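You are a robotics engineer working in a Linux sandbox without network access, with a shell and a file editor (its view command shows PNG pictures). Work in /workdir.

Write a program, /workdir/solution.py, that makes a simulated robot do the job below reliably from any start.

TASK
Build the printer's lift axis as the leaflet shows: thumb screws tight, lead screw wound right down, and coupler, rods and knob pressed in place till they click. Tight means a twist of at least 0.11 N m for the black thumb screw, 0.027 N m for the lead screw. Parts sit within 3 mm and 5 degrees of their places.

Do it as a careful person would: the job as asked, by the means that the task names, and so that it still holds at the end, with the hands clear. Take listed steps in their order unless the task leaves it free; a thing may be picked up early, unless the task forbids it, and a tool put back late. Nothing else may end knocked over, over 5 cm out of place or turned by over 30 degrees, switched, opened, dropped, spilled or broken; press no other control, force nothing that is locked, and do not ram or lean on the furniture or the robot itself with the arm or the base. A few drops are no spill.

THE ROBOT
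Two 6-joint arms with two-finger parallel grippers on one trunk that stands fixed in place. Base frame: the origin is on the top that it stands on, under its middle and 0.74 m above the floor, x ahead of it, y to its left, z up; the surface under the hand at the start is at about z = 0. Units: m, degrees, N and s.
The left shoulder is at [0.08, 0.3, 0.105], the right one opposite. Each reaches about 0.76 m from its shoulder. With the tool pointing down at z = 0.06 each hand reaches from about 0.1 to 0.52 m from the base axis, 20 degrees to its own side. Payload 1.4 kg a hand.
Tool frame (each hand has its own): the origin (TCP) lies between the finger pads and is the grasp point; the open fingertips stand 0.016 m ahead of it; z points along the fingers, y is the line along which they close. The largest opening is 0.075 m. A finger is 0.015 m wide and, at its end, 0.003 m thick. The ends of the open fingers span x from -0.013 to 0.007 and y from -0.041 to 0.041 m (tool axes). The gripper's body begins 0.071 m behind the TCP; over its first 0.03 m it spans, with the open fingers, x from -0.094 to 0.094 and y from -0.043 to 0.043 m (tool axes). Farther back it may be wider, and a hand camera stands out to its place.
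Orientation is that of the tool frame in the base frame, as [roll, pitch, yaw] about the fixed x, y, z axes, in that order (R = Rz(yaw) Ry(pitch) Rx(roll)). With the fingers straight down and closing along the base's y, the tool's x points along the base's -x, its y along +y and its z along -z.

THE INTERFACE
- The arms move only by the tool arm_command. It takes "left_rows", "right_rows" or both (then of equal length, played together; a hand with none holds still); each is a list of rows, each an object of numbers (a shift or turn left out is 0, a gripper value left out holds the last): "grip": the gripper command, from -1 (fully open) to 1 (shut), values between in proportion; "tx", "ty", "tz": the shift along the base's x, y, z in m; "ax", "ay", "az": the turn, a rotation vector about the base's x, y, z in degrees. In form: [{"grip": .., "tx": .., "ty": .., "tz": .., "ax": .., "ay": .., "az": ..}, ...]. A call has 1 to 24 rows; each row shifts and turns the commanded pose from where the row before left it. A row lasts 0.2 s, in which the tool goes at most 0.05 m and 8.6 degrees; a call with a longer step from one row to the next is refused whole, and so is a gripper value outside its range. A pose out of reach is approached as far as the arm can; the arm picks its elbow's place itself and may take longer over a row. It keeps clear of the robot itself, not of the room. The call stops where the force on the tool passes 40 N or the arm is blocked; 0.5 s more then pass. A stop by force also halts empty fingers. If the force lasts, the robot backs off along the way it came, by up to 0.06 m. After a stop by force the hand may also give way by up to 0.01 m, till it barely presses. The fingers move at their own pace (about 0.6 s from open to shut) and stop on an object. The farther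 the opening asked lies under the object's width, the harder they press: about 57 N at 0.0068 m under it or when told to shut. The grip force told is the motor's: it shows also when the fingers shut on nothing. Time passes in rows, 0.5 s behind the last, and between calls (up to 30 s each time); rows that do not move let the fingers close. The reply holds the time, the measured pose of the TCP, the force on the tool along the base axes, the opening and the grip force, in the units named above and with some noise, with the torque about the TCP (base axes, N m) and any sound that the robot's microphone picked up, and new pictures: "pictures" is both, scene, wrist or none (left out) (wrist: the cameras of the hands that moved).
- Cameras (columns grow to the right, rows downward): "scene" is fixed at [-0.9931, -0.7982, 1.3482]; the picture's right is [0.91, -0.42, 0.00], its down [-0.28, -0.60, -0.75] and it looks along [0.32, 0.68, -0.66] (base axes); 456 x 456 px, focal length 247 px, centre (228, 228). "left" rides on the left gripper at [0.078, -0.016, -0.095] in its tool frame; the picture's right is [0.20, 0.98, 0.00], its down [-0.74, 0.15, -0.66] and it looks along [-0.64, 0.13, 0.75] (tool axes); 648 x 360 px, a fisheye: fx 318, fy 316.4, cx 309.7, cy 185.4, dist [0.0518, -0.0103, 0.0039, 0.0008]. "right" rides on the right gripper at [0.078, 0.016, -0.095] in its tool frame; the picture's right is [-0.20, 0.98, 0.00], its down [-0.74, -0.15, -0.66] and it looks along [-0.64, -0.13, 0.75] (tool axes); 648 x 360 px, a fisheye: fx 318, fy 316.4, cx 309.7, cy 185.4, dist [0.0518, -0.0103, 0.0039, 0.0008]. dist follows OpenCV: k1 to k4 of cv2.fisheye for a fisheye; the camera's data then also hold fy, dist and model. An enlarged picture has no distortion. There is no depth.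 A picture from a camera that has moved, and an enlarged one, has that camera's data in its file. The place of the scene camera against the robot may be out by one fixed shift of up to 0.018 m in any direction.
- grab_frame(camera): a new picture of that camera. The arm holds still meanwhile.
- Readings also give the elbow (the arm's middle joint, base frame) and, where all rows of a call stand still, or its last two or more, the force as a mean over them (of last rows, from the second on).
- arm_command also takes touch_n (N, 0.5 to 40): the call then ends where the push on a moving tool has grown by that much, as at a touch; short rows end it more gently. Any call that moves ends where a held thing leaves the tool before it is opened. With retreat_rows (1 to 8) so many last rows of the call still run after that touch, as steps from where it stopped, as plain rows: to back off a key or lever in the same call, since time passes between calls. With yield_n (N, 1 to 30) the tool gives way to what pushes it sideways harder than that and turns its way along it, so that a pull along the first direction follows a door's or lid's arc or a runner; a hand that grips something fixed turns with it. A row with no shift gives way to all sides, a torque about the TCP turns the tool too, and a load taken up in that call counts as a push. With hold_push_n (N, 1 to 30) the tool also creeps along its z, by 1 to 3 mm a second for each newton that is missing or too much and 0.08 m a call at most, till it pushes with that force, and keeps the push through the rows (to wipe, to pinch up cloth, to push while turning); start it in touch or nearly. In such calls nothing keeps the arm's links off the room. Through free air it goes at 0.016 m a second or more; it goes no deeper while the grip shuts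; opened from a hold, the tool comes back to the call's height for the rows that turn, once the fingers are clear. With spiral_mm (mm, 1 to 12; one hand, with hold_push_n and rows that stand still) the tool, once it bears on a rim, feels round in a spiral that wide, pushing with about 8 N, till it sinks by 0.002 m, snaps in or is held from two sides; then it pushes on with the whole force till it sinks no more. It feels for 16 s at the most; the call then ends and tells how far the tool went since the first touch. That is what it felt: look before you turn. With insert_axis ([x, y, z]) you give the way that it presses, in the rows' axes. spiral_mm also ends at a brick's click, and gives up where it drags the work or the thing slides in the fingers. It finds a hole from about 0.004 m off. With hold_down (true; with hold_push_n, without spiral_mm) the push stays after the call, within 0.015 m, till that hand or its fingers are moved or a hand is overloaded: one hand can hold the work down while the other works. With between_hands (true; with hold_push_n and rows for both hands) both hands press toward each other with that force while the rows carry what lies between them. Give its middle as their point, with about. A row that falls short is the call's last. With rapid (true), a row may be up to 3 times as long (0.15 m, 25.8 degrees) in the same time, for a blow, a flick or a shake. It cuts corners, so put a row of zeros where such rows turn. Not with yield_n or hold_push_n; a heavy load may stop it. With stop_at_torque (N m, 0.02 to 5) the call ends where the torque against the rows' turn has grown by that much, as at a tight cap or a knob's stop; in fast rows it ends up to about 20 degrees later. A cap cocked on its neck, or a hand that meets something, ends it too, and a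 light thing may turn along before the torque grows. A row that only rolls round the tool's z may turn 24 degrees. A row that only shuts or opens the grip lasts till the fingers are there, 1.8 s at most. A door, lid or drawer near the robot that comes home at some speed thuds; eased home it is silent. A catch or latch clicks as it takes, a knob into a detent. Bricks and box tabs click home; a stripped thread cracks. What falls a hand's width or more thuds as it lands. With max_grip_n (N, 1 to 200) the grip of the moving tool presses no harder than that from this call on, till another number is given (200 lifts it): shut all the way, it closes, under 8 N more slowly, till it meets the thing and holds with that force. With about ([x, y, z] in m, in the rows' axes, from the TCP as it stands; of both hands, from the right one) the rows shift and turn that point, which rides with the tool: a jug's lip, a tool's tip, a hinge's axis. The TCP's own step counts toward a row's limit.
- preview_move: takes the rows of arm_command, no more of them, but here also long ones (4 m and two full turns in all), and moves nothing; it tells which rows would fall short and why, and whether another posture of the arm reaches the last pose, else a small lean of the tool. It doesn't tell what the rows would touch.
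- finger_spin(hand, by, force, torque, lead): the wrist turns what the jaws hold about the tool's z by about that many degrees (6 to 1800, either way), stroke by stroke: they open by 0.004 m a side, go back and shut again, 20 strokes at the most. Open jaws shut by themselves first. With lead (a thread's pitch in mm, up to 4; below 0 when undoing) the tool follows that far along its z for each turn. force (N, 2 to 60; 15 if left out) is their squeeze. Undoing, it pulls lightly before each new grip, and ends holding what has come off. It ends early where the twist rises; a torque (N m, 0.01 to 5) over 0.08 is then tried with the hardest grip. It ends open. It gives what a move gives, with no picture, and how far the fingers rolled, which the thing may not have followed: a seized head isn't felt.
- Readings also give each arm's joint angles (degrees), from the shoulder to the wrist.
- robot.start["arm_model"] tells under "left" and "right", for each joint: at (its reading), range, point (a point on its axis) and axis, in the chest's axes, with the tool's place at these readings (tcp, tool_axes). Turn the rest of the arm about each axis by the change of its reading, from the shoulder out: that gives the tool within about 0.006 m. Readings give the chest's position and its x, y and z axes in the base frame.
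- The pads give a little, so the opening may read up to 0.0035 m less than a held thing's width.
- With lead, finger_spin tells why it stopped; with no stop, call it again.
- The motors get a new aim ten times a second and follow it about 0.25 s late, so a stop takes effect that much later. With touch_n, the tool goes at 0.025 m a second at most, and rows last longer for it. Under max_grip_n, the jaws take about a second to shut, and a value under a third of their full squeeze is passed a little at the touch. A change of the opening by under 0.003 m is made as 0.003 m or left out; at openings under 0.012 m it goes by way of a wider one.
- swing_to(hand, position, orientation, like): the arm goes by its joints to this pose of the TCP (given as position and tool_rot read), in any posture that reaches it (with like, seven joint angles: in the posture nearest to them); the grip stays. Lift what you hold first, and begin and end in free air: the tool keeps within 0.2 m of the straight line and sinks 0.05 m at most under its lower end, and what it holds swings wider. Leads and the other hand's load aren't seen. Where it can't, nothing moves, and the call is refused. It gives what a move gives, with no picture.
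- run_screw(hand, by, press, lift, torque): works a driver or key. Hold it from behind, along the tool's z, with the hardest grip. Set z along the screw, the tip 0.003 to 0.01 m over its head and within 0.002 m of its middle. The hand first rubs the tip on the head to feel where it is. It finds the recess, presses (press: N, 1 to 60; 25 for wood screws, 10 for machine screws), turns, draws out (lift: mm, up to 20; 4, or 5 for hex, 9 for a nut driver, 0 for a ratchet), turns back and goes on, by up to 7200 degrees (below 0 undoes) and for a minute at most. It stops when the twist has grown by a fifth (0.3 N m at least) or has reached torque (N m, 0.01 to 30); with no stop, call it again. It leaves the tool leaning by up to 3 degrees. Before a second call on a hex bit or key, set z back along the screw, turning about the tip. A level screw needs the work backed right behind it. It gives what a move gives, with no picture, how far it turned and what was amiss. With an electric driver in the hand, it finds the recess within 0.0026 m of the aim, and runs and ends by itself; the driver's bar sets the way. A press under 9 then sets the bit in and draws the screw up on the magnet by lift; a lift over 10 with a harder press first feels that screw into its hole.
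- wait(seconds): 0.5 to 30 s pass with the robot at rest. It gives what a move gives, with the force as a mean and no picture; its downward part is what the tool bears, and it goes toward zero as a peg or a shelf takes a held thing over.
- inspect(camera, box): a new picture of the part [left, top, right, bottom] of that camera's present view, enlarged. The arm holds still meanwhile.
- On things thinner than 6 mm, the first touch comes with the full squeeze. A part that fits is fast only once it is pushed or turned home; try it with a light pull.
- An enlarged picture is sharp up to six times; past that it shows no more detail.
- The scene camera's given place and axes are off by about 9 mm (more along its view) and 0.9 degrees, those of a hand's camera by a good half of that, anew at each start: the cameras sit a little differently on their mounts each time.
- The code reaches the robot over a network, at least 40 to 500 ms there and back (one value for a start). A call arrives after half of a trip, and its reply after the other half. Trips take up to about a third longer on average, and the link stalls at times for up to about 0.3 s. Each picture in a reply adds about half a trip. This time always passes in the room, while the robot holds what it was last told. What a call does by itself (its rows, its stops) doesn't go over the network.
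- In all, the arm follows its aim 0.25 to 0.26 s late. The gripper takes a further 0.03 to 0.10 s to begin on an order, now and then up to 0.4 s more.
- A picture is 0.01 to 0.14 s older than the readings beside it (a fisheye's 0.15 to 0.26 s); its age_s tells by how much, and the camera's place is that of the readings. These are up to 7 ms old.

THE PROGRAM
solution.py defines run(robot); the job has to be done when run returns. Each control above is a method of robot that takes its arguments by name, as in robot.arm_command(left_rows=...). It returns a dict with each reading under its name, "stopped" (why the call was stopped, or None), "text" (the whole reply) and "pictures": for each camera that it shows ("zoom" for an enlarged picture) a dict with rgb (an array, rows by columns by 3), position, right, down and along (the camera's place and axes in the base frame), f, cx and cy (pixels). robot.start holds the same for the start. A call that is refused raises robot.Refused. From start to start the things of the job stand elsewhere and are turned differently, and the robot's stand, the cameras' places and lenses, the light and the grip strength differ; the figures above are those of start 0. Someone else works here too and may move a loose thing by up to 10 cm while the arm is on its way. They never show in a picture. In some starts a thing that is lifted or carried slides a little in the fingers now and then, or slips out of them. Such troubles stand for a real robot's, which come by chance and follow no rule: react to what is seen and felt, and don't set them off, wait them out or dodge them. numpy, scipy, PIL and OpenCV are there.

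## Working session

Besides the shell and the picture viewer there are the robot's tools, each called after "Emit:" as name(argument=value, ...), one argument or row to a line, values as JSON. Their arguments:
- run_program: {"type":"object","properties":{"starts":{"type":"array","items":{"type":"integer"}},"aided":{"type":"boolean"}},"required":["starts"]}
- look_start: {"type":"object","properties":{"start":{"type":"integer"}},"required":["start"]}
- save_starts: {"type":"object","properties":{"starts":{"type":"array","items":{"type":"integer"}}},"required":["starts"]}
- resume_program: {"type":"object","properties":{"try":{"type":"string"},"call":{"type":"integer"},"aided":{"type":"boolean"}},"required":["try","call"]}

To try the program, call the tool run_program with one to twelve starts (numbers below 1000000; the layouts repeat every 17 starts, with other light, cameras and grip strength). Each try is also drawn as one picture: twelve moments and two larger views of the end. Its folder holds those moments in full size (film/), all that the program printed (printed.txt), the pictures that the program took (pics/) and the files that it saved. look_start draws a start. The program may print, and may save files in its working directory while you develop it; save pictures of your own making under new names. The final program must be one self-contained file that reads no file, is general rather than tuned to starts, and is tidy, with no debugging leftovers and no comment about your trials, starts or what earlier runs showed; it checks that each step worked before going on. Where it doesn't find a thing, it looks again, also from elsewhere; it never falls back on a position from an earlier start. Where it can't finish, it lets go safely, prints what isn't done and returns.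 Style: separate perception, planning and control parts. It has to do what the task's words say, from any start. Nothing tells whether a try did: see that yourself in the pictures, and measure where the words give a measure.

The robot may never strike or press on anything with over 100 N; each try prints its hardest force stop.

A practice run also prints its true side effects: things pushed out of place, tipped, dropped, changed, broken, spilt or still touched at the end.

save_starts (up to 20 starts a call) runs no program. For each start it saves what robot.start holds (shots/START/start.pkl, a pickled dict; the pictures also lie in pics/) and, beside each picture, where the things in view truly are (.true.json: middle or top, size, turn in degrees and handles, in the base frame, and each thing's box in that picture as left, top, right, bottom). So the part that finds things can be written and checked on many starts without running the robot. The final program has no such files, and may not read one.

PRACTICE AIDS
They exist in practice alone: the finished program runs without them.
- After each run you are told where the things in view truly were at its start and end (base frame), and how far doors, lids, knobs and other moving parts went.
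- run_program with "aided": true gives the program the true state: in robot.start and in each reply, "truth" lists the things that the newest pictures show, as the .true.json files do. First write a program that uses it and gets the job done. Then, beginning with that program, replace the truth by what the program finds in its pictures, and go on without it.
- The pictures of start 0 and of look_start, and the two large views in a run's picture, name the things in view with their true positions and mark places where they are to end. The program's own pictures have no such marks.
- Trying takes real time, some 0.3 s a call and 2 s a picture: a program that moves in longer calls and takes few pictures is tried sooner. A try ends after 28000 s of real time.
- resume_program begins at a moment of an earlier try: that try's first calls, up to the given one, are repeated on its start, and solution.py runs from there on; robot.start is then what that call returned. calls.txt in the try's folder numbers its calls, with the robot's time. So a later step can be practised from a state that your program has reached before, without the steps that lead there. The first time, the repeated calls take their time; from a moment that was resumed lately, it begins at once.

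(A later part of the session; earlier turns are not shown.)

```bash
cd /workdir/dev/src; cat h_control.py j_find.py j_job.py
```

```text
# ======================================================================================
# Control
# ======================================================================================

class Setback(Exception):
    """Something did not go as planned; the step may be tried again."""


class Link:
    """Talks to the robot and keeps its newest readings."""

    def __init__(self, robot, belief):
        self.robot, self.belief = robot, belief
        self.readings, self.clicks = {}, 0
        self.take(robot.start)

    def take(self, reply):
        self.readings.update(reply)
        self.clicks += 'click' in reply['text'].lower()
        for hand in HANDS:
            if hand + '_position' in reply:
                q = solve_joints(hand, self.read_pose(hand))
                coarse = joints_of(hand, reply[hand + '_joint angles'])
                self.belief.note_joints(hand, q if np.abs(q - coarse).max() < 0.5 else coarse)
        return reply

    def call(self, control, **arguments):
        try:
            reply = getattr(self.robot, control)(**arguments)
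        except self.robot.Refused as refusal:
            raise Setback(f'{control} was refused: {refusal}') from refusal
        TRACE('call', control=control, arguments=arguments, reply=reply)
        return self.take(reply)

    def picture(self, hand, box=None):
        if box is None:
            return self.call('grab_frame', camera=hand)['pictures'][hand]
        return self.call('inspect', camera=hand, box=box)['pictures']['zoom']

    def read_pose(self, hand):
        axes = Rotation.from_euler('xyz', self.readings[hand + '_tool_rot'], degrees=True).as_matrix()
        return frame(axes, self.readings[hand + '_position'])

    def opening(self, hand):
        return self.readings[hand + '_gripper_width']

    def force(self, hand):
        return np.array(self.readings[hand + '_wrist_force'])

    def clock(self):
        return self.readings['clock']


def row_between(A, B):
    shift_, turn_ = B[:3, 3] - A[:3, 3], np.degrees(to_twist(frame(B[:3, :3] @ A[:3, :3].T))[3:])
    return dict(zip(('tx', 'ty', 'tz', 'ax', 'ay', 'az'), map(float, np.r_[shift_, turn_])))


def grip_for(opening):
    return float(np.clip(1 - opening / 0.0378, -1, 1)) if opening < FULL_OPENING - 0.001 else -1.0


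class Arm:
    """Moves one hand to true poses.

    The joints are springs with friction, so each is aimed ahead by its slack and by what the load
    and the wanted push bend it."""

    USUAL_SLACK = np.array([0.2, 0.3, 0.45, 0.38, 0.36, 0.4])
    USUAL_TRAIL = np.array([0.0, 0.17, -0.3, 0.12, -0.1, 0.0])

    def __init__(self, link, belief, hand):
        self.link, self.belief, self.hand = link, belief, hand
        self.aim = belief.reading[hand].copy()
        self.trail, self.slack = self.USUAL_TRAIL.copy(), self.USUAL_SLACK.copy()
        self.weight = self.push = 0.0

    def joints(self):
        return self.belief.true_joints(self.hand)

    def pose(self):
        return self.belief.pose(self.hand)

    def opening(self):
        return self.link.opening(self.hand)

    def carry(self, weight):
        self.weight = self.belief.load[self.hand] = weight

    def send(self, aims, grip=None, rest=0, **options):
        """Plays one row for each aim of the joints; gives the last reply."""
        poses = tool_at(self.hand, np.vstack([self.aim, aims]))
        rows = [row_between(A, B) for A, B in zip(poses, poses[1:])] + [{} for _ in range(rest)]
        if grip is not None:
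            rows[0]['grip'] = grip
        for first in range(0, len(rows), 24):
            reply = self.link.call('arm_command', **{self.hand + '_rows': rows[first:first + 24]}, **options)
            if 'out of reach' in reply['text']:
                self.find_aim()
                return {**reply, 'stopped': 'a pose was out of reach'}
            if reply['stopped']:
                self.lose_aim()
                return reply
        self.aim = aims[-1].copy()
        return reply

    def lose_aim(self):
        self.aim = self.belief.reading[self.hand].copy()

    def find_aim(self):
        """Sets the motors' aim to where the arm stands."""
        self.lose_aim()
        self.link.call('swing_to', hand=self.hand, position=self.link.readings[self.hand + '_position'],
                       orientation=self.link.readings[self.hand + '_tool_rot'], like=self.link.readings[self.hand + '_joint angles'])

    def follow(self, path, pace=1.0, grip=None, rest=1, push=None, twist=0.0, **options):
        """Goes through true postures from where the arm stands.

        A push (N, downward) is given where the hand touches something, a twist (N m) turns it about the vertical."""
        path = np.vstack([self.joints(), path])
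        start = self.belief.reading[self.hand]
        fine = np.linspace(0, len(path) - 1, max(40, 4 * len(path)))
        path = np.c_[tuple(np.interp(fine, np.arange(len(path)), joint) for joint in path.T)]
        ahead = path[np.minimum(np.arange(len(path)) + 10, len(path) - 1)]
        behind = path[np.maximum(np.arange(len(path)) - (30 if len(fine) == 40 else 10), 0)]
        way = np.where(np.abs(ahead - behind) > 0.025, np.sign(ahead - behind), 0.0)
        pushes = np.interp(np.arange(len(path)), [0, 39], [self.push, push or 0.0])
        self.push = push or 0.0
        self.belief.load[self.hand] = self.weight - self.push
        readings = self.belief.readings_for(self.hand, path, np.where(way == 0, self.belief.play[self.hand], way))
        bend = yielding(self.hand, path, self.weight - pushes)
        bend -= twist * joint_twists(chain(self.hand, path[-1]))[5] / STIFFNESS
        aims = np.clip(readings + self.trail + way * self.slack - bend, LOWEST - [0, 0, 20, 0, 0, 0], HIGHEST)
        reply = self.send(self.paced(aims, pace), grip, rest, **options)
        if push is None:
            if reply['stopped']:
                raise Setback(f'the {self.hand} arm stopped: {reply["stopped"]}')
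            self.learn_friction(way[-1], self.belief.reading[self.hand] - start, readings[-1] - start)
        return reply

    def paced(self, aims, pace):
        """Picks the aims that make rows of even length, with a gentle start and end."""
        poses = tool_at(self.hand, np.vstack([self.aim, aims]))
        steps = np.linalg.norm(np.diff(poses[:, :3, 3], axis=0), axis=1) / 0.042
        turns = np.linalg.norm(np.diff(poses[:, :3, :3], axis=0), axis=(1, 2)) / np.sqrt(2) / np.radians(7.4)
        rows = np.r_[0, np.cumsum(np.maximum(steps, turns) / pace + 1e-9)]
        count = int(np.ceil(rows[-1]))
        lengths = np.r_[0.6, np.ones(count - 1), 0.4] if rows[-1] > 0.6 else np.ones(1)
        marks = np.cumsum(lengths) / lengths.sum() * rows[-1]
        return np.c_[tuple(np.interp(marks, rows, joint) for joint in np.vstack([self.aim, aims]).T)]

    def learn_friction(self, way, went, asked):
        short = np.clip(asked - went, -0.7, 0.7)
        stuck = np.abs(went) < 0.05
        short = np.where(stuck, way * np.minimum(np.abs(asked), 0.15), short)
        self.trail = np.clip(self.trail + 0.3 * short, self.USUAL_TRAIL - 1.2, self.USUAL_TRAIL + 1.2)
        self.slack = np.clip(self.slack + 0.05 * way * short, 0.3 * self.USUAL_SLACK, 2 * self.USUAL_SLACK)

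    def line(self, goal, point=(0, 0, 0)):
        """Postures that carry a point of the tool straight to where it lies at the goal pose."""
        at = shift(*point)
        A, B = self.pose() @ at, goal @ at
        twist = to_twist(inverse(A) @ B)
        count = 1 + int(max(norm(twist[:3]) / 0.006, np.degrees(norm(twist[3:])) / 3))
        return self.postures([between(A, B, share) @ inverse(at) for share in np.arange(1, count + 1) / count])

    def postures(self, poses):
        path = self.belief.solve(self.hand, np.array(poses))
        beyond = np.maximum(LOWEST - path, path - HIGHEST) + self.belief.errors[self.hand][0] * np.sign(-path)
        if not (beyond < 3).all() or np.abs(np.diff(np.vstack([self.joints(), path]), axis=0)).max() > 40:
            raise Setback('a pose is out of reach')
        return path

    def glide(self, goal, point=(0, 0, 0), pace=0.5, **options):
        return self.follow(self.line(goal, point), pace, **options)

    def miss(self, goal, point):
        return apply(self.pose(), point) - apply(goal, point)

    def settle(self, goal, point=(0, 0, 0), within=0.0005, tries=6):
        """Corrects the pose till a point of the tool is over its place; gives the sideways miss."""
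        for _ in range(tries):
            miss = self.miss(goal, point)
            TRACE('settle', miss=(miss * 1e3).round(1), dq=(self.joints() - self.belief.solve(self.hand, goal)).round(2))
            if norm(miss * [1, 1, 0.4]) < within and norm(to_twist(inverse(goal) @ self.pose())[3:]) < 0.015:
                break
            self.glide(goal, point, rest=0)
        return norm(self.miss(goal, point)[:2])

    def grip(self, opening, force=None):
        limit = {} if force is None else {'max_grip_n': force}
        return self.link.call('arm_command', **{self.hand + '_rows': [{'grip': grip_for(opening)}]}, **limit)


# The parts that lie loose on the table, the larger ones first, and how deep the others stand in the stand's holes.
LOOSE = ('stand', 'carriage', 'top block', 'strap', 'motor', 'knob', 'coupler', 'bushing 1', 'bushing 2', 'sleeve 1', 'sleeve 2')
RACKED = {'rod 1': 0.005, 'rod 2': 0.005, 'lead screw': 0.005, 'screw 1': 0.0098, 'screw 2': 0.0098}
HOLES = np.array([-84, -42, 0, 42, 84]) * MM


class Finder:
    """Finds the parts: roughly in wide pictures from several places, then exactly in a close one."""

    def __init__(self, hands):
        self.hands, self.belief, self.eyes, self.planner = hands, hands.belief, hands.eyes, hands.planner
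        self.sightings = {hand: [] for hand in HANDS}

    def survey(self):
        """Learns the arms' errors, the places of all parts, and what else stands on the table."""
        for hand in HANDS:
            self.hands.rise(hand)
        shots = self.look_round()
        if 'foot' not in self.belief.local:
            shots += self.look_round(-12)
        if 'foot' not in self.belief.local:
            raise Setback('the foot is not to be seen')
        for hand in HANDS:
            self.calibrate(hand, 4)
        table = TableMap(self.belief, shots, known=['foot'])
        for name in LOOSE:
            for pose in self.candidates(table, name)[:1]:
                self.belief.put(name, 'base', pose, spread(5, 5))
        tall = [Block(self.belief.pose(name), (0.11, 0.022, 0.18)) for name in self.belief.parts() if name == 'stand']
        self.planner.clutter = [Clutter(TableMap(self.belief, shots, known=self.belief.parts())), *tall]
        for hand in HANDS:
            self.calibrate(hand, 8)
        table = TableMap(self.belief, shots, known=['foot'])
        for name in sorted(set(LOOSE) & set(self.belief.parts()), key=lambda name: -self.belief.pose(name)[1, 3]):
            self.find_among(name, self.candidates(table, name, self.belief.pose(name)[:3, 3]))
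        self.empty_stand()
        for name in SEATS:
            if name not in self.belief.local:
                self.find_among(name, self.candidates(table, name))
        self.planner.clutter = [Clutter(TableMap(self.belief, shots, known=self.belief.parts()))]
        TRACE('survey', shots=shots)

    def look_round(self, turned=0):
        """Wide pictures of the whole table from high above it."""
        shots = []
        for hand in HANDS[::-1]:
            self.hands.park(OTHER[hand])
            if not self.sightings[hand]:
                self.eyes.measure_fingers(hand)
            for posture in SURVEY_POSTURES:
                self.hands.assume(hand, posture + [turned, 0, 0, 0, 0, 0])
                shots.append(self.eyes.shot(hand))
                if len(self.sightings[hand]) < 8:
                    self.sight_foot(hand, shots[-1].view)
        return shots

    def sight_foot(self, hand, view=None):
        if self.sightings[hand]:
            seen = self.eyes.measure(hand, 'foot', least_support=0.55)
        else:
            seen = self.eyes.spot_foot(hand, view or self.eyes.wide(hand))
        if seen:
            self.sightings[hand].append(self.belief.true_joints(hand))

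    def calibrate(self, hand, count):
        """Looks at the foot from postures unlike those so far, till it has been seen so often."""
        target, tried = apply(self.belief.pose('foot'), 0.02 * Z), list(self.sightings[hand])
        while len(self.sightings[hand]) < count and len(tried) < count + 6:
            self.hands.park(OTHER[hand])
            q, cost = self.planner.lookouts(hand, target, (0.2, 0.26, 0.32, 0.39, 0.46), (40, 52, 64, 76), berth=0.0295)
            if not self.hands.take_post(hand, q, cost - (cdist(q, tried).min(1) / 25 if tried else 0)):
                break
            tried.append(self.belief.true_joints(hand))
            self.sight_foot(hand)

    def candidates(self, table, name, near=None):
        """Poses at which the map suggests a part and nothing else is known; the kit lies round its foot."""
        near, blocks = self.belief.pose('foot')[:3, 3] if near is None else near, TRUNK + self.planner.parts(name)
        found = []
        for merit, pose in table.candidates(name):
            heart = apply(pose, heart_of(name))
            if min(block.distance(np.array([[*heart[:2], block.pose[2, 3]]]))[0] for block in blocks) > 0.004:
                found.append((0.5 * norm(heart - near) - merit, pose))
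        return [pose for _, pose in sorted(found, key=lambda candidate: candidate[0])]

    def find_among(self, name, poses):
        """Looks closely at the likeliest of some poses, each from up to two places; true when the part is found."""
        for pose in poses[:3]:
            heart, tried = apply(pose, heart_of(name)), []
            for _ in range(2):
                self.belief.put(name, 'base', pose, spread(5, 5))
                hand = self.view_of(heart, tried, (0.17, 0.21, 0.26, 0.32) if reach_of(name) < 0.1 else (0.28, 0.34))
                self.belief.put(name, 'base', on_table(*heart[:2], yaw_of(pose) * bool(symmetry_of(name))), spread([5, 5, 0.3], 0.05))
                before = self.belief.snapshot()
                if hand and self.eyes.identify(hand, name):
                    return True
                self.belief.go_back(before)
        self.belief.forget(name)
        return False

    def view_of(self, target, tried, distances, elevations=(42, 54, 66)):
        """Points the handier camera at a spot from a place not yet tried; gives its hand."""
        for hand in sorted(HANDS, key=lambda hand: norm(target - shoulder(hand))):
            self.hands.park(OTHER[hand])
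            q, cost = self.planner.lookouts(hand, target, distances, elevations, tried=tried)
            if self.hands.take_post(hand, q, cost):
                tried.append(self.belief.pose(camera_of(hand))[:3, 3])
                return hand
        return None

    def empty_stand(self):
        """Finds which parts stand in the stand's holes."""
        if 'stand' not in self.belief.local:
            return
        tried, free = [], list(HOLES)
        for _ in range(2):
            hand = self.view_of(apply(self.belief.pose('stand'), 0.05 * Z), tried, (0.28, 0.33, 0.38), (30, 38, 46))
            stand = self.belief.relative(camera_of(hand), 'stand')[0]
            view = self.eyes.close(hand, apply(stand, list(itertools.product((-0.115, 0.115), (-0.025, 0.025), (0, 0.18)))))
            self.eyes.measure(hand, 'stand', view)
            for name in [name for name in RACKED if name not in self.belief.local]:
                self.belief.put(name, 'stand', np.eye(4), spread(0.01, 0.01))
                if self.eyes.choose(hand, name, [shift(hole, 0, RACKED[name]) for hole in free], view):
                    free.remove(min(free, key=lambda hole: abs(hole - self.belief.local[name][0, 3])))
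                else:
                    self.belief.forget(name)
            if len(free) <= 2 and all(name in self.belief.local for name in list(RACKED)[:3]):
                break

    def search(self, name):
        """Finds a part again: first round the place where it was last, then all over the table."""
        last = apply(self.belief.pose(name), heart_of(name)) * [1, 1, 0] if name in self.belief.local else None
        self.belief.forget(name)
        clutter = self.planner.clutter
        try:
            for everywhere in (False, False, True) if last is not None else (True,):
                if everywhere:
                    self.planner.clutter = clutter + [Block(shift(0.3, 0, 0), (1, 1, 0.065))]
                    shots = self.look_round()
                else:
                    self.planner.clutter = clutter + [Block(shift(*last), (0.14, 0.14, 0.065), True)]
                    shots, tried = [], []
                    for _ in range(3):
                        hand = self.view_of(last, tried, (0.28, 0.33), (50, 62, 74))
                        shots += [self.eyes.shot(hand)] if hand else []
                self.planner.clutter = clutter
                table = TableMap(self.belief, shots, known=self.belief.parts())
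                poses = [pose for pose in self.candidates(table, name, last)
                         if clutter[0].distance(apply(pose, heart_of(name))[None] * [1, 1, 0])[0] > 0]
                if self.find_among(name, poses):
                    return
        finally:
            self.planner.clutter = clutter
        raise Setback(f'the {name} is not to be found')


# ======================================================================================
# The job
# ======================================================================================

class Job:
    def __init__(self, link, belief, eyes, planner, hands):
        self.link, self.belief, self.eyes, self.planner, self.hands = link, belief, eyes, planner, hands
        self.finder = Finder(hands)

    def fetch(self, name):
        """Gets a part into a hand that can bring it to its seat; gives that hand."""
        for _ in range(3):
            move = self.planner.transfer(name, SEATS[name])
            if move is None:
                raise Setback(f'no hand can bring the {name} to its place')
            TRACE('move', name=name, hand=move.hand, cost=move.cost, tilt=180 - lean_of(move.grasp), pinch=apply(move.grasp, PINCH), relay=move.seat is not SEATS[name] and move.seat.pose[:3, 3].round(3).tolist())
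            self.hands.take(name, move)
            if move.seat is SEATS[name]:
                return move.hand
            self.put(move.hand, name, move.seat)
        raise Setback(f'the {name} does not come into a good grasp')

    def put(self, hand, name, seat):
        fitting = Fitting(self.hands, hand, name, seat)
        fitting.arrive()
        if not len(seat.entries):
            fitting.look()
            fitting.go(0.006)
            fitting.arm.settle(fitting.tool(0.004), fitting.tip())
        fitting.lower()
        if seat.push and not fitting.press():
            TRACE('no click', name=name)
        self.hands.let_go(hand, name, seat)
        if seat.parent == 'foot':
            self.belief.put(name, 'foot', moved(fitting.goal, seat.rest * (not seat.push) * Z), spread([0.7, 0.7, 2], [1, 1, 1.0 * bool(symmetry_of(name)) + 0.01]))
            seen = self.eyes.track(fitting.cameras, name, [spread(0.01, 0.01)])
            TRACE('seated', name=name, seen=seen, off=(to_twist(inverse(fitting.goal) @ self.belief.local[name]) * [1e3, 1e3, 1e3, 57.3, 57.3, 57.3]).round(1))
        else:
            self.belief.put(name, 'base', fitting.goal, resting_doubts(name, fitting.goal)[0] * 4)

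    def wind(self, name):
        seat = SEATS[name]
        winding = Winding(self.hands, name, seat)
        winding.arrive()
        for count in range(80):
            twist = winding.stroke()
            if twist > seat.thread.tight:
                break
            if count % 3 == 2:
                winding.look()
            winding.swing(winding.angles[::-1])
        winding.leave()
```

```bash
cd /workdir/dev/src; cat i_skills.py; cat ../exp.py
```

```text
# Joint angles of the left arm, high above everything, from which its camera sees its side of the table.
SURVEY_POSTURES = np.array([[-24, -14, 93, 79, 15, -52], [-52, -26, 101, 77, 27, -58], [-28, 4, 68, 67, 28, -107],
                            [10, -30, 96, 77, 11, -71], [45, -35, 113, 75, 43, -101], [65, -5, 99, 71, 37, -105],
                            [52, -1, 77, 83, -11, 103], [10, -36, 96, 82, -32, 105]], float)
PARKED = np.array([42.0, -26, 100, 78, 0, 0])
UNSEEN = [Block(shift(0.3, 0, 0.09), (1, 1, 0.09)), Block(shift(0.68, 0, 0.14), (0.3, 1, 0.135))]
PECKS = [(0, 0), (0, 0)] + [(radius * np.cos(a), radius * np.sin(a)) for radius in (1.3 * MM, 2.4 * MM)
                            for a in np.radians([0, 180, 90, 270]) + radius / MM]


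def mirrored(hand, q):
    return q * [SIDE[hand], 1, 1, 1, SIDE[hand], SIDE[hand]]


class Hands:
    """What the two arms can do with the parts."""

    def __init__(self, link, belief, eyes, planner):
        self.link, self.belief, self.eyes, self.planner = link, belief, eyes, planner
        self.arms, self.hold = {hand: Arm(link, belief, hand) for hand in HANDS}, {}

    # ---- Getting about

    def travel(self, hand, q, berth=0.018):
        arm = self.arms[hand]
        route = self.planner.space(hand).route(arm.joints(), q, berth)
        if route is None:
            raise Setback(f'the {hand} arm finds no free way')
        for posture in route:
            arm.follow([posture], rest=int(np.array_equal(posture, q)))

    def rise(self, hand):
        """Lifts a hand from where it stands at the start, clear of what may be between its fingers."""
        arm = self.arms[hand]
        start = arm.pose()
        x, y = start[:2, 3]
        for place, tilt, pace in (((x, y, 0.14), 3, 0.5), ((x - 0.01, y, 0.23), 23, 1), ((min(x, 0.26), y, 0.23), 23, 1)):
            arm.glide(shift(*place) @ turn(Y, -tilt) @ frame(start[:3, :3]), pace=pace, rest=0)

    def assume(self, hand, posture):
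        """Goes high above the table to a posture that is given for the left arm."""
        offsets = self.belief.errors[hand][0]
        q = np.clip(mirrored(hand, posture), LOWEST + offsets + 3, HIGHEST + offsets - 3)
        if np.abs(q - self.arms[hand].joints()).max() > 6:
            self.travel(hand, q, 0.025)

    def park(self, hand):
        self.assume(hand, PARKED)

    def approach(self, hand, poses):
        """Goes to the first of these tool poses, with the other arm out of the way of them all."""
        q = self.belief.solve(hand, np.array(poses))
        if np.isnan(q).any():
            raise Setback('a pose is out of reach')
        mine, other = self.planner.body(hand, q), self.planner.body(OTHER[hand])
        if (cdist(mine[0], other[0]) - mine[1][:, None] - other[1]).min() < 0.04:
            self.park(OTHER[hand])
        try:
            self.travel(hand, q[0])
        except Setback:
            if self.planner.space(hand).route(self.arms[hand].joints(), q[0]) is not None:
                raise
            self.park(OTHER[hand])
            self.travel(hand, q[0], 0.01)

    def take_post(self, hand, postures, costs):
        """Goes to the best of some postures that can be reached; tells whether there was one."""
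        for best in np.argsort(costs)[:4]:
            if self.planner.space(hand).route(self.arms[hand].joints(), postures[best]) is not None:
                self.travel(hand, postures[best])
                return True
        return False

    def watch(self, hand, target, others_postures):
        """Points a hand's camera at a spot, clear of where the other arm will work; tells whether it could."""
        return self.take_post(hand, *self.planner.lookouts(hand, target, (0.22, 0.28, 0.35), (20, 32, 45, 58), others_postures))

    # ---- Taking and leaving

    def open_to(self, hand, opening):
        if abs(self.arms[hand].opening() - opening) > 0.0025:
            self.arms[hand].grip(opening, 200)

    def take(self, name, move):
        hand, arm = move.hand, self.arms[move.hand]
        self.belief.reframe(name, move.spin)
        planned = self.belief.pose(name) @ move.grasp
        self.approach(hand, [planned @ shift(z=-BACK_OFF), planned])
        self.open_to(hand, move.hold.width + move.hold.spare)
        if not self.eyes.track([hand], name, resting_doubts(name, self.belief.pose(name))):
            raise Missing(name)
        goal = self.belief.pose(name) @ move.grasp
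        if norm(goal[:3, 3] - planned[:3, 3]) > 0.008 or angle_between(goal[:3, 1], planned[:3, 1]) > 10:
            raise Setback(f'the {name} has moved')
        arm.glide(goal @ shift(z=-0.014), PINCH)
        if self.eyes.track([hand], name, resting_doubts(name, self.belief.pose(name))[:1]) is False:
            raise Missing(name)
        self.close_on(hand, name, move.hold, move.grasp)
        arm.carry(WEIGHTS.get(kind_of(name), 0.2))
        arm.glide(moved(arm.pose(), lift_for(name) * Z), pace=0.4)

    def close_on(self, hand, name, hold, grasp):
        arm, goal = self.arms[hand], self.belief.pose(name) @ grasp
        arm.glide(goal, PINCH, pace=0.3)
        arm.settle(goal, PINCH, 0.0007)
        arm.grip(0.0, 200)
        TRACE('gripped', name=name, w=arm.opening(), miss=(arm.miss(goal, PINCH) * 1e3).round(1))
        self.hold[hand] = hold
        if not self.holds(hand):
            self.open_to(hand, hold.width + hold.spare)
            raise Missing(name)
        self.belief.hang(name, hand)
        self.belief.loosen(name, carried(grasp, spread([0.5, 2, 0.3], [2, 1, 2], PINCH)))
        self.belief.constrain(hand, name, inverse(grasp), np.linalg.inv(carried(grasp, spread([99, 0.25, 99], [0.3, 99, 0.3], PINCH))))

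    def holds(self, hand):
        return -0.0045 < self.arms[hand].opening() - self.hold[hand].width < 0.002

    def let_go(self, hand, name, seat):
        arm = self.arms[hand]
        arm.grip(self.hold[hand].width + SPARE_TO_LEAVE, 200)
        self.belief.hang(name, seat.parent)
        arm.carry(0.0)
        arm.glide(arm.pose() @ shift(z=-BACK_OFF))


class Missing(Setback):
    """A part is not where it was thought to be."""

    def __init__(self, name):
        super().__init__(f'the {name} is not where it was')
        self.name = name


def resting_doubts(name, pose):
    """By how much a part at rest may have shifted and turned about the vertical: a little, and more."""
    if symmetry_of(name) or is_lying(pose):
        turns = np.array([0.02, 0.02, 1.0])
    else:
        turns = np.array([0.5, 0.5, 0.02]) if kind_of(name) in ('rod', 'lead screw', 'screw') else np.full(3, 0.02)
    level = inverse(pose) @ frame(origin=apply(pose, heart_of(name)))
    return [carried(level, spread([size, size, 0.05], turns * size)) for size in (1.0, 6.0)]


class Fitting:
    """Brings one held part onto its seat, watched by both cameras."""

    def __init__(self, hands, hand, name, seat):
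        self.hands, self.belief, self.eyes, self.link = hands, hands.belief, hands.eyes, hands.link
        self.hand, self.arm, self.name, self.seat = hand, hands.arms[hand], name, seat
        grasp = inverse(self.belief.local[name])
        cost, spins, heights = hands.planner.leaving(hand, name, seat, hands.hold[hand], grasp[None])
        if not np.isfinite(cost[0]):
            raise Setback(f'the {name} cannot reach its place in this grasp')
        self.goal, self.lowest, self.grasp = seat.pose @ spins[0], heights[0], grasp
        self.offset, self.cameras = np.zeros(3), [hand]

    def place(self):
        """The pose that the part is to have: its seat, shifted as its guides are."""
        pose = self.belief.pose(self.seat.parent) @ self.goal
        strays = [self.belief.pose(guide)[:3, :] @ np.r_[top_of(guide), 1]
                  - apply(self.belief.pose('foot') @ SEATS[guide].pose, top_of(guide)) for guide in self.seat.guides]
        return moved(pose, np.mean(strays, 0) * [1, 1, 0]) if strays else pose

    def tool(self, height):
        return moved(self.place(), self.offset + height * Z) @ inverse(self.belief.local[self.name])

    def tip(self):
        return self.belief.local[self.name][:3, 3]

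    def height(self):
        return self.belief.pose(self.name)[2, 3] - self.place()[2, 3]

    def go(self, height, pace=0.4, **options):
        reply = self.arm.glide(self.tool(height), self.tip(), pace, **options)
        if not self.hands.holds(self.hand):
            raise Missing(self.name)
        return reply

    def arrive(self):
        stations = [self.tool(height) for height in (self.seat.top + HOVER, self.lowest)]
        stations.append(stations[-1] @ shift(z=-BACK_OFF))
        target = self.place()[:3, 3] + (self.seat.top + 0.006) * Z
        if self.seat.parent == 'foot' and self.hands.watch(OTHER[self.hand], target, self.belief.solve(self.hand, np.array(stations))):
            self.cameras.append(OTHER[self.hand])
        self.hands.approach(self.hand, stations)

    def look(self):
        if self.seat.parent == 'foot':
            if self.eyes.track(self.cameras[::-1], 'foot', resting_doubts('foot', np.eye(4))) is False:
                raise Missing('foot')
        for guide in self.seat.guides:
            self.eyes.track(self.cameras, guide, [spread([0.2, 0.2, 0.05], [0.1, 0.1, 0.3 * bool(symmetry_of(guide))])])
        slides = [carried(self.grasp, spread(np.array([1, 0.2, 1]) * size, np.array([0.2, 2, 0.2]) * size, PINCH)) for size in (0.7, 4)]
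        self.eyes.track(self.cameras, self.name, slides)

    def enter(self, entry):
        """Feels the part past a narrow place."""
        depth = min(0.006, entry - self.lowest + 0.003)
        for attempt, offset in enumerate(PECKS):
            if attempt:
                self.go(entry + 0.005)
            if attempt < 2 and entry == self.seat.top or attempt == 1:
                self.look()
            self.offset = np.r_[offset, 0.0]
            self.go(entry + 0.004)
            miss = self.arm.settle(self.tool(entry + 0.002), self.tip())
            self.go(entry - depth, 0.12, push=0.0)
            TRACE('enter', name=self.name, attempt=attempt, miss=miss * 1e3, past=(entry - self.height()) * 1e3, F=self.link.force(self.hand))
            if self.height() < entry - min(0.003, entry - self.lowest - 0.001):
                return
        self.go(self.seat.top + HOVER)
        raise Setback(f'the {self.name} does not go in')

    def lower(self):
        for entry in self.seat.entries:
            if entry > self.lowest:
                self.enter(entry)
        floor = max(self.lowest, self.seat.rest)
        self.go(floor + 0.002, 0.3, push=0.0)
        self.go(floor - 0.002 * (self.lowest <= self.seat.rest), 0.15, push=0.0)
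        TRACE('lowered', name=self.name, height=self.height() * 1e3, floor=floor * 1e3, F=self.link.force(self.hand))

    def press(self):
        """Pushes harder step by step till the part clicks."""
        clicks = self.link.clicks
        for push in range(5, 36, 5):
            self.go(self.height(), 0.25, push=float(push), rest=2)
            TRACE('press', push=push, height=self.height() * 1e3, F=self.link.force(self.hand), lat=(self.arm.miss(self.tool(0), self.tip())[:2] * 1e3).round(1))
            if self.link.clicks > clicks:
                break
        self.go(self.height(), 0.4, push=0.0)
        return self.link.clicks > clicks


class Winding:
    """Turns a screw home stroke by stroke."""

    def __init__(self, hands, name, seat):
        self.hands, self.belief, self.eyes, self.link = hands, hands.belief, hands.eyes, hands.link
        self.name, self.seat, self.thread = name, seat, seat.thread
        plan = hands.planner.strokes(name, HANDS)
        if plan is None:
            raise Setback(f'no hand can turn the {name}')
        self.hand, self.grasp, self.angles = plan
        self.arm, self.cameras = hands.arms[self.hand], [self.hand]
        self.opening = hold_of(name).width + SPARE_TO_LEAVE + 0.001
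        hands.hold[self.hand] = hold_of(name)

    def height(self):
        return self.belief.local[self.name][2, 3] - self.seat.pose[2, 3]

    def tool(self, angle, sunk=0.0):
        origin = self.belief.pose(self.name)[:3, 3] - sunk * Z
        return frame(origin=origin) @ turn(Z, angle) @ self.grasp

    def arrive(self):
        middle = self.angles[len(self.angles) // 2]
        stations = [self.tool(middle) @ shift(z=-BACK_OFF)] + [self.tool(angle) for angle in self.angles[::3]]
        target = apply(self.belief.pose(self.name), top_of(self.name))
        if self.hands.watch(OTHER[self.hand], target, self.belief.solve(self.hand, np.array(stations))):
            self.cameras.append(OTHER[self.hand])
        self.hands.approach(self.hand, stations)
        self.hands.open_to(self.hand, self.opening)
        self.look()
        self.arm.glide(self.tool(middle), PINCH)
        self.swing(self.angles[len(self.angles) // 2::-1])

    def look(self):
        if self.eyes.track(self.cameras, 'foot', resting_doubts('foot', np.eye(4))) is False:
            raise Missing('foot')
        doubts = [spread([0.15, 0.15, size], [0.3, 0.3, 0.01]) for size in (0.6, 3.0)]
        if self.eyes.track(self.cameras, self.name, doubts) is False:
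            raise Missing(self.name)

    def swing(self, angles):
        self.arm.follow(self.arm.postures([self.tool(angle) for angle in angles]))

    def twist(self):
        return self.link.readings[self.hand + '_moment'][2]

    def turn_through(self, angles, pace=0.9):
        sinks = np.minimum(self.thread.pitch * (angles[0] - angles) / 360, max(0.0, self.height()))
        self.arm.follow(self.arm.postures([self.tool(*aim) for aim in zip(angles[1:], sinks[1:])]), pace, rest=2, push=1.5)
        self.belief.reframe(self.name, shift(z=-sinks[-1]))

    def stroke(self):
        """One stroke and the way back; gives the twist at its end."""
        self.arm.settle(self.tool(self.angles[0]), PINCH, 0.0008, 3)
        self.arm.grip(0.0, self.thread.squeeze)
        if not self.hands.holds(self.hand):
            self.arm.grip(self.opening, 200)
            raise Missing(self.name)
        self.turn_through(self.angles)
        twist = self.twist()
        TRACE('stroke', name=self.name, height=self.height() * 1e3, twist=twist, F=self.link.force(self.hand), miss=(self.arm.miss(self.tool(self.angles[-1]), PINCH) * 1e3).round(1))
        self.arm.glide(self.tool(self.angles[-1] + 2), PINCH, push=0.0, rest=0)
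        self.arm.grip(self.opening, 200)
        return twist

    def leave(self):
        half = len(self.angles) // 2
        self.swing(self.angles[:half - 1:-1])
        self.arm.glide(self.arm.pose() @ shift(z=-BACK_OFF))


def top_of(name):
    return bounds(shape_of(name))[1] * Z


def seat_at(x, y, z, yaw=0.0):
    return shift(x * MM, y * MM, z * MM) @ turn(Z, yaw)


SEATS = {
    'motor': Seat(seat_at(0, 0, 8), [18]),
    'strap': Seat(seat_at(0, 0, 46, 90), [], ['motor']),
    'screw 1': Seat(seat_at(0, POST_Y, 36), [18], ['strap'], rest=5.5, fall=5, thread=Thread(0.8, 40, 0.16)),
    'screw 2': Seat(seat_at(0, -POST_Y, 36), [18], ['strap'], rest=5.5, fall=5, thread=Thread(0.8, 40, 0.16)),
    'coupler': Seat(seat_at(0, 0, 57), [11], ['motor'], rest=4, push=25),
    'rod 1': Seat(seat_at(ROD_X, 0, 7), [19], rest=4, push=25),
    'rod 2': Seat(seat_at(-ROD_X, 0, 7), [19], rest=4, push=25),
    'sleeve 1': Seat(seat_at(ROD_X, 0, 26), [151], ['rod 1'], fall=46),
    'sleeve 2': Seat(seat_at(-ROD_X, 0, 26), [151], ['rod 2'], fall=46),
    'carriage': Seat(seat_at(0, 0, 86), [91], ['rod 1', 'rod 2'], fall=46),
    'bushing 1': Seat(seat_at(ROD_X, 0, 87), [90, 15], ['rod 1'], fall=10),
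    'bushing 2': Seat(seat_at(-ROD_X, 0, 87), [90, 15], ['rod 2'], fall=10),
    'lead screw': Seat(seat_at(0, 0, 70), [36], ['carriage'], rest=31, thread=Thread(2, 25, 0.04)),
    'top block': Seat(seat_at(0, 0, 167), [38, 10], ['rod 1', 'rod 2', 'lead screw'], fall=5),
    'knob': Seat(seat_at(0, 0, 190), [15], ['lead screw'], rest=4, push=25),
}
"""dev helpers for aided experiments"""
from lib import *
class X_: pass
def setup(robot):
    TRACE.open();x=X_();x.belief=b=Belief();x.link=TRACE.link=Link(robot,b);x.eyes=Eyes(x.link,b);x.planner=Planner(x.link,b);x.hands=Hands(x.link,b,x.eyes,x.planner);x.arms=x.hands.arms;x.job=Job(x.link,b,x.eyes,x.planner,x.hands)
    return x
def layout_truth(s):
    import glob;u=[]
    for f in sorted(glob.glob('/workdir/shots/%d/pics/*.true.json'%(s%17))):
        d=json.load(open(f));d=d if isinstance(d,list) else d.get('things',d)
        u+=[t for t in d if not any(t['name']==v['name'] and norm(np.subtract(t['centre'],v['centre']))<0.005 for v in u)]
    return u
def all_truth():
    u=[]
    for d in TRACE.seen[::-1]:
        for k in set(t['name'] for t in d):
            have=[v for v in u if v['name']==k];most=2 if k in('black thumb screw','guide rod','stop sleeve','brass bushing','leaflet') else 1
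            for t in d:
                if t['name']==k and sum(v['name']==k for v in u)<most and not any(norm(np.subtract(t['centre'],v['centre']))<0.02 for v in have): u.append(t)
    return u
def true_pose(t):
    k=TRUE[t['name']];T=on_table(*t['centre'][:2],t['yaw']+90*(k=='strap'),t['centre'][2])@turn(Y,t['tilt'])
    return T@shift(*-middle_of(k))
def from_truth(x,truth):
    b=x.belief;x.planner.clutter=[]
    for t in truth:
        if t['name'] in TRUE:
            k=TRUE[t['name']];n=k
            if k in('screw','rod','sleeve','bushing'): n=k+(' 2' if k+' 1' in b.local else ' 1')
            if k=='foot' and k in b.local: continue
            T=true_pose(t)
            if t['tilt']==0 and k not in('rod','lead screw','screw'): T[2,3]=0
            b.put(n,'base',T,resting_doubts(n,T)[0]*6)
        elif t['name']=='leaflet': x.planner.clutter.append(Block(on_table(*t['centre'][:2],t['yaw'],t['centre'][2]),np.array(t['size'])/2))
        else: x.planner.clutter.append(Block(on_table(*t['centre'][:2],t['yaw'],t['centre'][2]),np.array(t['size'])/2))
    if not any(t['name']=='leaflet' for t in truth): x.planner.clutter.append(Block(shift(0.6,0.3,0.13),(0.1,0.45,0.135)))
    L=b.pose('lead screw');b.put('stand','base',on_table(L[0,3],L[1,3],90),spread([2,2,0.2],[0.1,0.1,0.5]))
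def lift(x):
    for h in HANDS:
        a=x.arms[h];p=a.pose()[:3,3]
        a.glide(shift(p[0],p[1],0.14)@turn(Y,-3)@frame(a.pose()[:3,:3]),rest=0);a.glide(shift(p[0]-0.01,p[1],0.23)@turn(Y,-20)@frame(a.pose()[:3,:3]),pace=1,rest=0)
        a.glide(shift(min(p[0],0.26),p[1],0.23)@frame(a.pose()[:3,:3]),pace=1,rest=0)
def calibrate(x,h,n=7):
    b=x.belief;x.eyes.measure_fingers(h)
    F=b.pose('foot')[:3,3]+[0,0,0.02];sp=x.planner.space(h)
    P=viewing_poses(b.local[camera_of(h)],F,[0.2,0.26,0.32],[40,50,60,70,80],np.arange(0,360,10),[14],[-25,0,25]);q,g=sp.postures(P,6)
    ok=(g>=0.0299)&(P[:,2,3]>0.115)&(P[:,0,3]<0.33);q=q[ok];P=P[ok];w=np.array([1,1,1,1,1,0.6])
    first=np.argmax(P[:,2,3]-0.001*np.linalg.norm(q-x.arms[h].joints(),axis=1));ch=[first]
    while len(ch)<n: ch.append(np.argmax(cdist(q*w,q[ch]*w).min(1)))
    order=[ch.pop(0)]
    while ch: order.append(ch.pop(int(np.argmin(cdist(q[[order[-1]]],q[ch])[0]))))
    for k,i in enumerate(order):
        x.hands.travel(h,q[i],0.028)
        if k==0:
            v=x.eyes.wide(h);T=b.relative(camera_of(h),'foot')[0]
            m=(likeness('teal',v.tones(cv2.blur(v.smooth,(3,3))))>0.5).astype(np.uint8);_,lab,stt,cen=cv2.connectedComponentsWithStats(m)
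            c0=v.project(apply(T,[0,0,0.02]));j=1+np.argmax(stt[1:,4]/(100+np.linalg.norm(cen[1:]-c0,axis=1)))
            G=frame(Rotation.from_rotvec(np.cross(v.rays(c0),v.rays(cen[j]))).as_matrix())@T
            b.constrain(camera_of(h),'foot',G,np.linalg.inv(spread(6,10)))
        x.eyes.measure(h,'foot')
    report(x,h)
def report(x,h):
    b=x.belief;TRACE.say(h,'errors',b.errors[h].round(2).tolist(),'mount',b.local[camera_of(h)][:3,3].round(4),'sd',np.sqrt(np.diag(b.relative('base',h)[2])).round(4))
def truth_of(x,name):
    p=apply(x.belief.pose(name),middle_of(name));c=[t for t in TRACE.truth if TRUE.get(t['name'])==kind_of(name)]
    if not c: return None
    t=min(c,key=lambda t:norm(t['centre']-p));return (t['centre'],t['yaw'],t['tilt'],'est',p.round(4).tolist(),round(yaw_of(x.belief.pose(name)),1),round(lean_of(x.belief.pose(name)),1))
def snap(x,h,name,tag):
    b=x.belief;T=b.relative(camera_of(h),name)[0];c=corners_of(shape_of(name));v=x.eyes.close(h,apply(T,c+0.012*np.sign(c-middle_of(name))))
    if v is not None: cv2.imwrite(tag+'.jpg',v.rgb[::-1,::-1,::-1])

def save(x,name):
    r=x.link.robot;x.link.robot=None;pickle.dump((x,TRACE.calls),open(name+'.ck','wb'));x.link.robot=r;TRACE.say('CHECKPOINT',name,TRACE.calls)
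def restore(robot,run,name):
    TRACE.open();x,TRACE.calls=pickle.load(open(rundir(run)+'/'+name+'.ck','rb'));x.link.robot=robot;x.hands.__dict__.setdefault('hold',{});TRACE.link=x.link;TRACE.truth=robot.start.get('truth',[])
    return x
def cheat(x,n):
    b=x.belief;x.link.call('grab_frame',camera='scene');others=[apply(b.pose(k),middle_of(k)) for k in b.parts() if k!=n and kind_of(k)==kind_of(n)]
    c=[t for t in all_truth() if TRUE.get(t['name'])==kind_of(n) and not any(norm(t['centre']-o)<0.015 for o in others)]
    T=true_pose(c[0]);b.put(n,'base',T,resting_doubts(n,T)[0]*9);TRACE.say('CHEAT',n,c[0]['centre'])
def steps(x,names):
    for n in names:
        for k in range(3):
            try: h=x.belief.parent[n] if x.belief.parent[n] in HANDS else x.job.fetch(n);break
            except Setback as e: TRACE.say('SETBACK',e);cheat(x,n)
        x.job.put(h,n,SEATS[n]);TRACE.say('truth',truth_of(x,n),truth_of(x,'foot'))
        if SEATS[n].thread: save(x,'in '+n);x.job.wind(n)
        save(x,n)
def compare(x):
    b=x.belief;tr=all_truth();out=[]
    for n in b.parts():
        p=apply(b.pose(n),middle_of(n));c=[t for t in tr if TRUE.get(t['name'])==kind_of(n)]
        if c: t=min(c,key=lambda t:norm(t['centre']-p));out.append('%s %s %d/%d'%(n,((p-t['centre'])*1e3).round().astype(int).tolist(),lean_of(b.pose(n)),t['tilt']))
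    TRACE.say('COMPARE',' | '.join(out),'ABSENT',[n for n in SEATS if n not in b.local])
```

```bash
cd /workdir; grep -E "COMPARE|CHECK" runs/024_start3/log.txt; grep -vE "fit#.* foot" runs/024_start10/log.txt | cut -c1-600 | tail -75
```

```text
[109 179] COMPARE foot [-1, 2, -1] 0/0 | carriage [-2, 1, 0] 0/0 | top block [-1, 3, 0] 0/0 | strap [-1, 1, 0] 0/0 | motor [1, 1, -1] 0/0 | knob [-1, 1, 0] 0/0 | coupler [-1, 0, -1] 91/90 | bushing 1 [-1, 2, 0] 0/0 | bushing 2 [0, 2, 0] 0/0 | sleeve 1 [0, 2, 0] 179/0 | sleeve 2 [-2, 1, 0] 0/0 | rod 1 [0, 1, -1] 0/0 | rod 2 [-1, 2, -1] 0/0 | lead screw [-1, 1, -1] 0/0 | screw 1 [-1, 1, -1] 0/0 | screw 2 [-1, 3, -1] 88/90 ABSENT []
[109 179] CHECKPOINT survey 109
[8 12] fit#0 right right sup 0.96 n 180 surprise 3.1  [ 7.7  5.4  0.7 -0.3  1.   0.1]
[11 15] identify name=foot merits=[(0.14, 0, 18), (0.11, 0, 18), (0.09, 0, 80), (0.04, 0, 170)]
[14 18] identify name=foot merits=[(0.1, 0, 20), (0.1, 0, 19), (0.03, 0, 156), (0.03, 0, 104)]
[19 25] identify name=foot merits=[(0.21, 0, 19), (0.04, 0, 4), (0.03, 0, 127), (0.02, 0, 92)]
[22 30] identify name=foot merits=[(0.76, 0, 79), (0.51, 0, 79), (0.13, 0, 117), (0.11, 0, 30)]
[34 52] fit#8 left left sup 0.91 n 180 surprise 1.4  [ 1.7  4.2 -2.2 -0.   0.  -0.3]
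[84 164] identify name=strap merits=[(0.88, 0, 4), (0.88, 0, 4), (0.87, 0, -176), (0.13, 0, 145)]
[84 164] fit#22 left strap sup 0.94 n 208 surprise 1.1  [ 1.  -2.  -0.4 -0.1 -0.2 -0. ]
[86 168] identify name=knob merits=[(0.63, 0, 0), (0.62, 180, 180), (0.31, 90, -65), (0.3, 90, 114)]
[86 168] fit#23 left knob sup 0.70 n 148 surprise 0.3  [ 1.5 -0.3  0.1  0.  -0.  -0. ]
[88 171] identify name=coupler merits=[(0.47, 90, 146), (0.39, 90, 149), (0.38, 90, -31), (0.38, 90, -32)]
[88 171] fit#24 left coupler sup 0.45 n 101 surprise 0.5 BAD [-0.2 -0.1 -0.5 -2.2  0.3 -0. ]
[91 179] identify name=coupler merits=[(0.56, 90, 150), (0.56, 90, 150), (0.56, 90, 150), (0.56, 90, -30)]
[91 179] fit#25 left coupler sup 0.64 n 101 surprise 0.9  [-0.4 -2.9 -0.1  0.3 -0.  -0. ]
[93 184] identify name=bushing 2 merits=[(0.85, 0, 0), (0.39, 180, 180), (0.29, 78, 113), (0.28, 78, 93)]
[93 184] fit#26 left bushing 2 sup 0.93 n 153 surprise 0.9  [-0.3 -1.3 -0.5  0.  -0.1  0. ]
[95 187] identify name=bushing 1 merits=[(0.88, 0, 0), (0.36, 90, -42), (0.34, 90, -35), (0.34, 78, -41)]
[95 187] fit#27 left bushing 1 sup 0.96 n 162 surprise 1.4  [-1.8  0.1 -0.6  0.1 -0.  -0. ]
[100 200] identify name=sleeve 1 merits=[(0.9, 180, 180), (0.89, 0, 0), (0.26, 90, -129), (0.25, 90, 51)]
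[100 200] fit#28 right sleeve 1 sup 0.98 n 167 surprise 2.6  [-0.5 -2.6  1.7  0.1  0.1  0. ]
[103 205] identify name=motor merits=[(0.73, 0, 10), (0.71, 0, 10), (0.26, 0, 61)]
[103 205] fit#29 right motor sup 0.74 n 382 surprise 2.3  [ 0.5 -0.2 -1.1 -0.  -0.1  0. ]
[106 211] identify name=stand merits=[(0.83, 0, 0), (0.83, 0, 0), (0.71, 0, 180), (0.2, 0, 81)]
[106 211] fit#30 right stand sup 0.86 n 379 surprise 1.5  [ 3.8 -6.  -0.5  0.1 -0.1 -0. ]
[108 213] identify name=top block merits=[(0.58, 0, 2), (0.57, 0, -178), (0.27, 0, 18), (0.24, 0, 78)]
[108 213] fit#31 right top block sup 0.62 n 219 surprise 2.1  [-3.2 -1.4 -0.6  0.1  0.3  0. ]
[112 222] identify name=sleeve 2 merits=[(0.87, 180, 180), (0.86, 0, 0), (0.25, 90, 163), (0.22, 90, -17)]
[112 222] fit#32 right sleeve 2 sup 0.95 n 167 surprise 0.8  [ 1.6 -3.4 -0.3  0.1 -0.1  0.1]
[117 230] identify name=carriage merits=[(0.77, 0, 179), (0.75, 0, -1), (0.74, 0, -1), (0.18, 0, 86)]
[117 230] fit#33 right carriage sup 0.84 n 253 surprise 1.2  [ 0.9 -3.3 -0.6  0.   0.1  0.3]
[120 236] fit#34 right stand sup 0.78 n 424 surprise 1.2  [ 0.6 -0.8  0.2 -0.   0.1  0.2]
[120 236] choose name=rod 1 merits=[(0.1, 137), (0.01, 260), (0.35, 261), (0.85, 258), (0.58, 87)]
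[120 236] fit#35 right rod 1 sup 0.85 n 134 surprise 1.9  [ 0.3  0.1 -0.9 -0.7 -0.5  0. ]
[120 236] choose name=rod 2 merits=[(0.12, 132), (0.01, 260), (0.34, 261), (0.58, 87)]
[120 236] fit#36 right rod 2 sup 0.53 n 38 surprise 0.5 BAD [0.2 0.1 0.  0.2 0.1 0. ]
[120 236] choose name=lead screw merits=[(0.18, 90), (0.02, 172), (0.78, 172), (0.87, 85)]
[120 236] fit#37 right lead screw sup 0.83 n 43 surprise 1.1  [-0.4 -0.3 -0.  -0.1 -0.2 -0. ]
[120 236] choose name=screw 1 merits=[(0.08, 66), (0.13, 67), (0.23, 67)]
[120 236] fit#38 right screw 1 sup 0.25 n 102 surprise 1.6 BAD [-0.4 -0.2  0.1  0.6 -0.8  0. ]
[120 236] choose name=screw 2 merits=[(0.08, 66), (0.13, 67), (0.23, 67)]
[120 236] fit#39 right screw 2 sup 0.25 n 102 surprise 1.6 BAD [-0.4 -0.2  0.1  0.6 -0.8  0. ]
[122 241] fit#40 right stand sup 0.78 n 383 surprise 1.6  [-0.4  0.9 -0.6  0.2 -0.1 -0.1]
[122 241] choose name=rod 2 merits=[(0.01, 256), (0.13, 255), (0.28, 257)]
[122 241] fit#41 right rod 2 sup 0.22 n 137 surprise 0.6 BAD [ 0.2 -0.2 -0.   0.2  0.1 -0. ]
[122 241] choose name=screw 1 merits=[(0.12, 69), (0.21, 69), (0.17, 64)]
[122 241] fit#42 right screw 1 sup 0.21 n 101 surprise 2.1 BAD [-0.  -0.3  1.1  0.6  0.1  0. ]
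[122 241] choose name=screw 2 merits=[(0.12, 69), (0.21, 69), (0.17, 64)]
[122 241] fit#43 right screw 2 sup 0.21 n 101 surprise 2.1 BAD [-0.  -0.3  1.1  0.6  0.1  0. ]
[125 247] identify name=screw 1 merits=[(0.7, 90, 90), (0.65, 74, 109), (0.65, 74, 96), (0.5, 90, 80)]
[125 247] fit#44 right screw 1 sup 0.87 n 163 surprise 1.4  [ 1.   0.5 -2.4 -0.9 -1.5  0. ]
[128 257] identify name=screw 2 merits=[(0.36, 90, -74), (0.35, 90, -70), (0.35, 74, 155), (0.33, 90, 162)]
[128 257] fit#45 left screw 2 sup 0.34 n 177 surprise 1.8 BAD [ 0.2  0.6  6.1  7.  -1.   0. ]
[130 260] identify name=screw 2 merits=[(0.39, 90, -118), (0.37, 74, 121), (0.36, 90, 126), (0.36, 74, 90)]
[130 260] fit#46 left screw 2 sup 0.47 n 177 surprise 1.6 BAD [-0.2 -4.4  6.7 -5.6 -0.4 -0. ]
[135 273] identify name=screw 2 merits=[(0.3, 90, 73), (0.3, 74, 68), (0.28, 90, 70), (0.24, 90, 126)]
[135 273] fit#47 right screw 2 sup 0.24 n 144 surprise 1.6 BAD [ 0.1 -6.6  6.8 -2.2 -0.1 -0. ]
[139 282] identify name=screw 2 merits=[(0.24, 90, 98), (0.21, 90, 94), (0.18, 74, 104), (0.17, 74, 59)]
[139 282] fit#48 right screw 2 sup 0.26 n 68 surprise 1.5 BAD [-0.  -6.7 -4.6 -0.7 -0.1 -0. ]
[142 290] identify name=screw 2 merits=[(0.21, 74, 92), (0.2, 74, 11), (0.18, 74, -44), (0.17, 90, -119)]
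[142 290] fit#49 left screw 2 sup 0.20 n 144 surprise 1.9 BAD [ 2.2  2.5  8.3 -2.2  0.9  0.6]
[144 295] identify name=screw 2 merits=[(0.26, 74, -103), (0.25, 90, -15), (0.23, 180, 180), (0.23, 74, -21)]
[144 295] fit#50 left screw 2 sup 0.28 n 143 surprise 1.6 BAD [-0.7  9.1 -3.9  3.9  0.2 -1. ]
[147 304] identify name=rod 2 merits=[(0.45, 90, 93), (0.42, 90, -87), (0.41, 90, -88), (0.36, 90, -92)]
[147 304] fit#51 right rod 2 sup 0.46 n 136 surprise 1.4 BAD [-0.   2.6  7.2  2.8 -0.4 -0. ]
[149 308] identify name=rod 2 merits=[(0.39, 90, -88), (0.38, 90, -91), (0.37, 90, 91), (0.36, 90, 89)]
[149 308] fit#52 right rod 2 sup 0.42 n 140 surprise 0.8 BAD [-0.1  4.8  0.6  2.3 -0.5  0.1]
[151 312] identify name=rod 2 merits=[(0.4, 90, -89), (0.39, 90, 93), (0.38, 90, 90), (0.34, 90, -94)]
[151 312] fit#53 right rod 2 sup 0.44 n 146 surprise 0.6 BAD [-1.   3.4 -0.4  1.4  0.2  0.1]
[153 317] identify name=rod 2 merits=[(0.37, 90, -90), (0.35, 90, 89), (0.24, 90, 98), (0.22, 90, -87)]
[153 317] fit#54 right rod 2 sup 0.41 n 140 surprise 0.5 BAD [-0.3  2.5 -1.7  0.1 -0.   0. ]
[157 324] identify name=rod 2 merits=[(0.55, 90, 26), (0.48, 90, -153), (0.41, 90, 2), (0.39, 90, 92)]
[157 324] fit#55 right rod 2 sup 0.61 n 109 surprise 1.5  [-0.6 -2.3 -5.8  1.5  0.6 -0. ]
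[157 324] COMPARE foot [0, -1, -1] 0/0 | carriage [1, -1, 0] 0/0 | top block [0, 0, 0] 0/0 | strap [1, -1, 0] 0/0 | motor [0, 0, 0] 0/0 | knob [0, -1, 0] 0/0 | coupler [0, 1, 0] 89/90 | bushing 1 [0, -1, 0] 0/0 | bushing 2 [0, -1, 0] 0/0 | sleeve 1 [0, -2, 0] 179/0 | sleeve 2 [0, 0, 0] 179/0 | rod 1 [-1, -1, -1] 0/0 | lead screw [0, 83, -1] 0/0 | screw 1 [0, 0, -1] 88/90 | rod 2 [95, 43, -85] 90/0 ABSENT ['screw 2']
[157 324] CHECKPOINT survey 157
```

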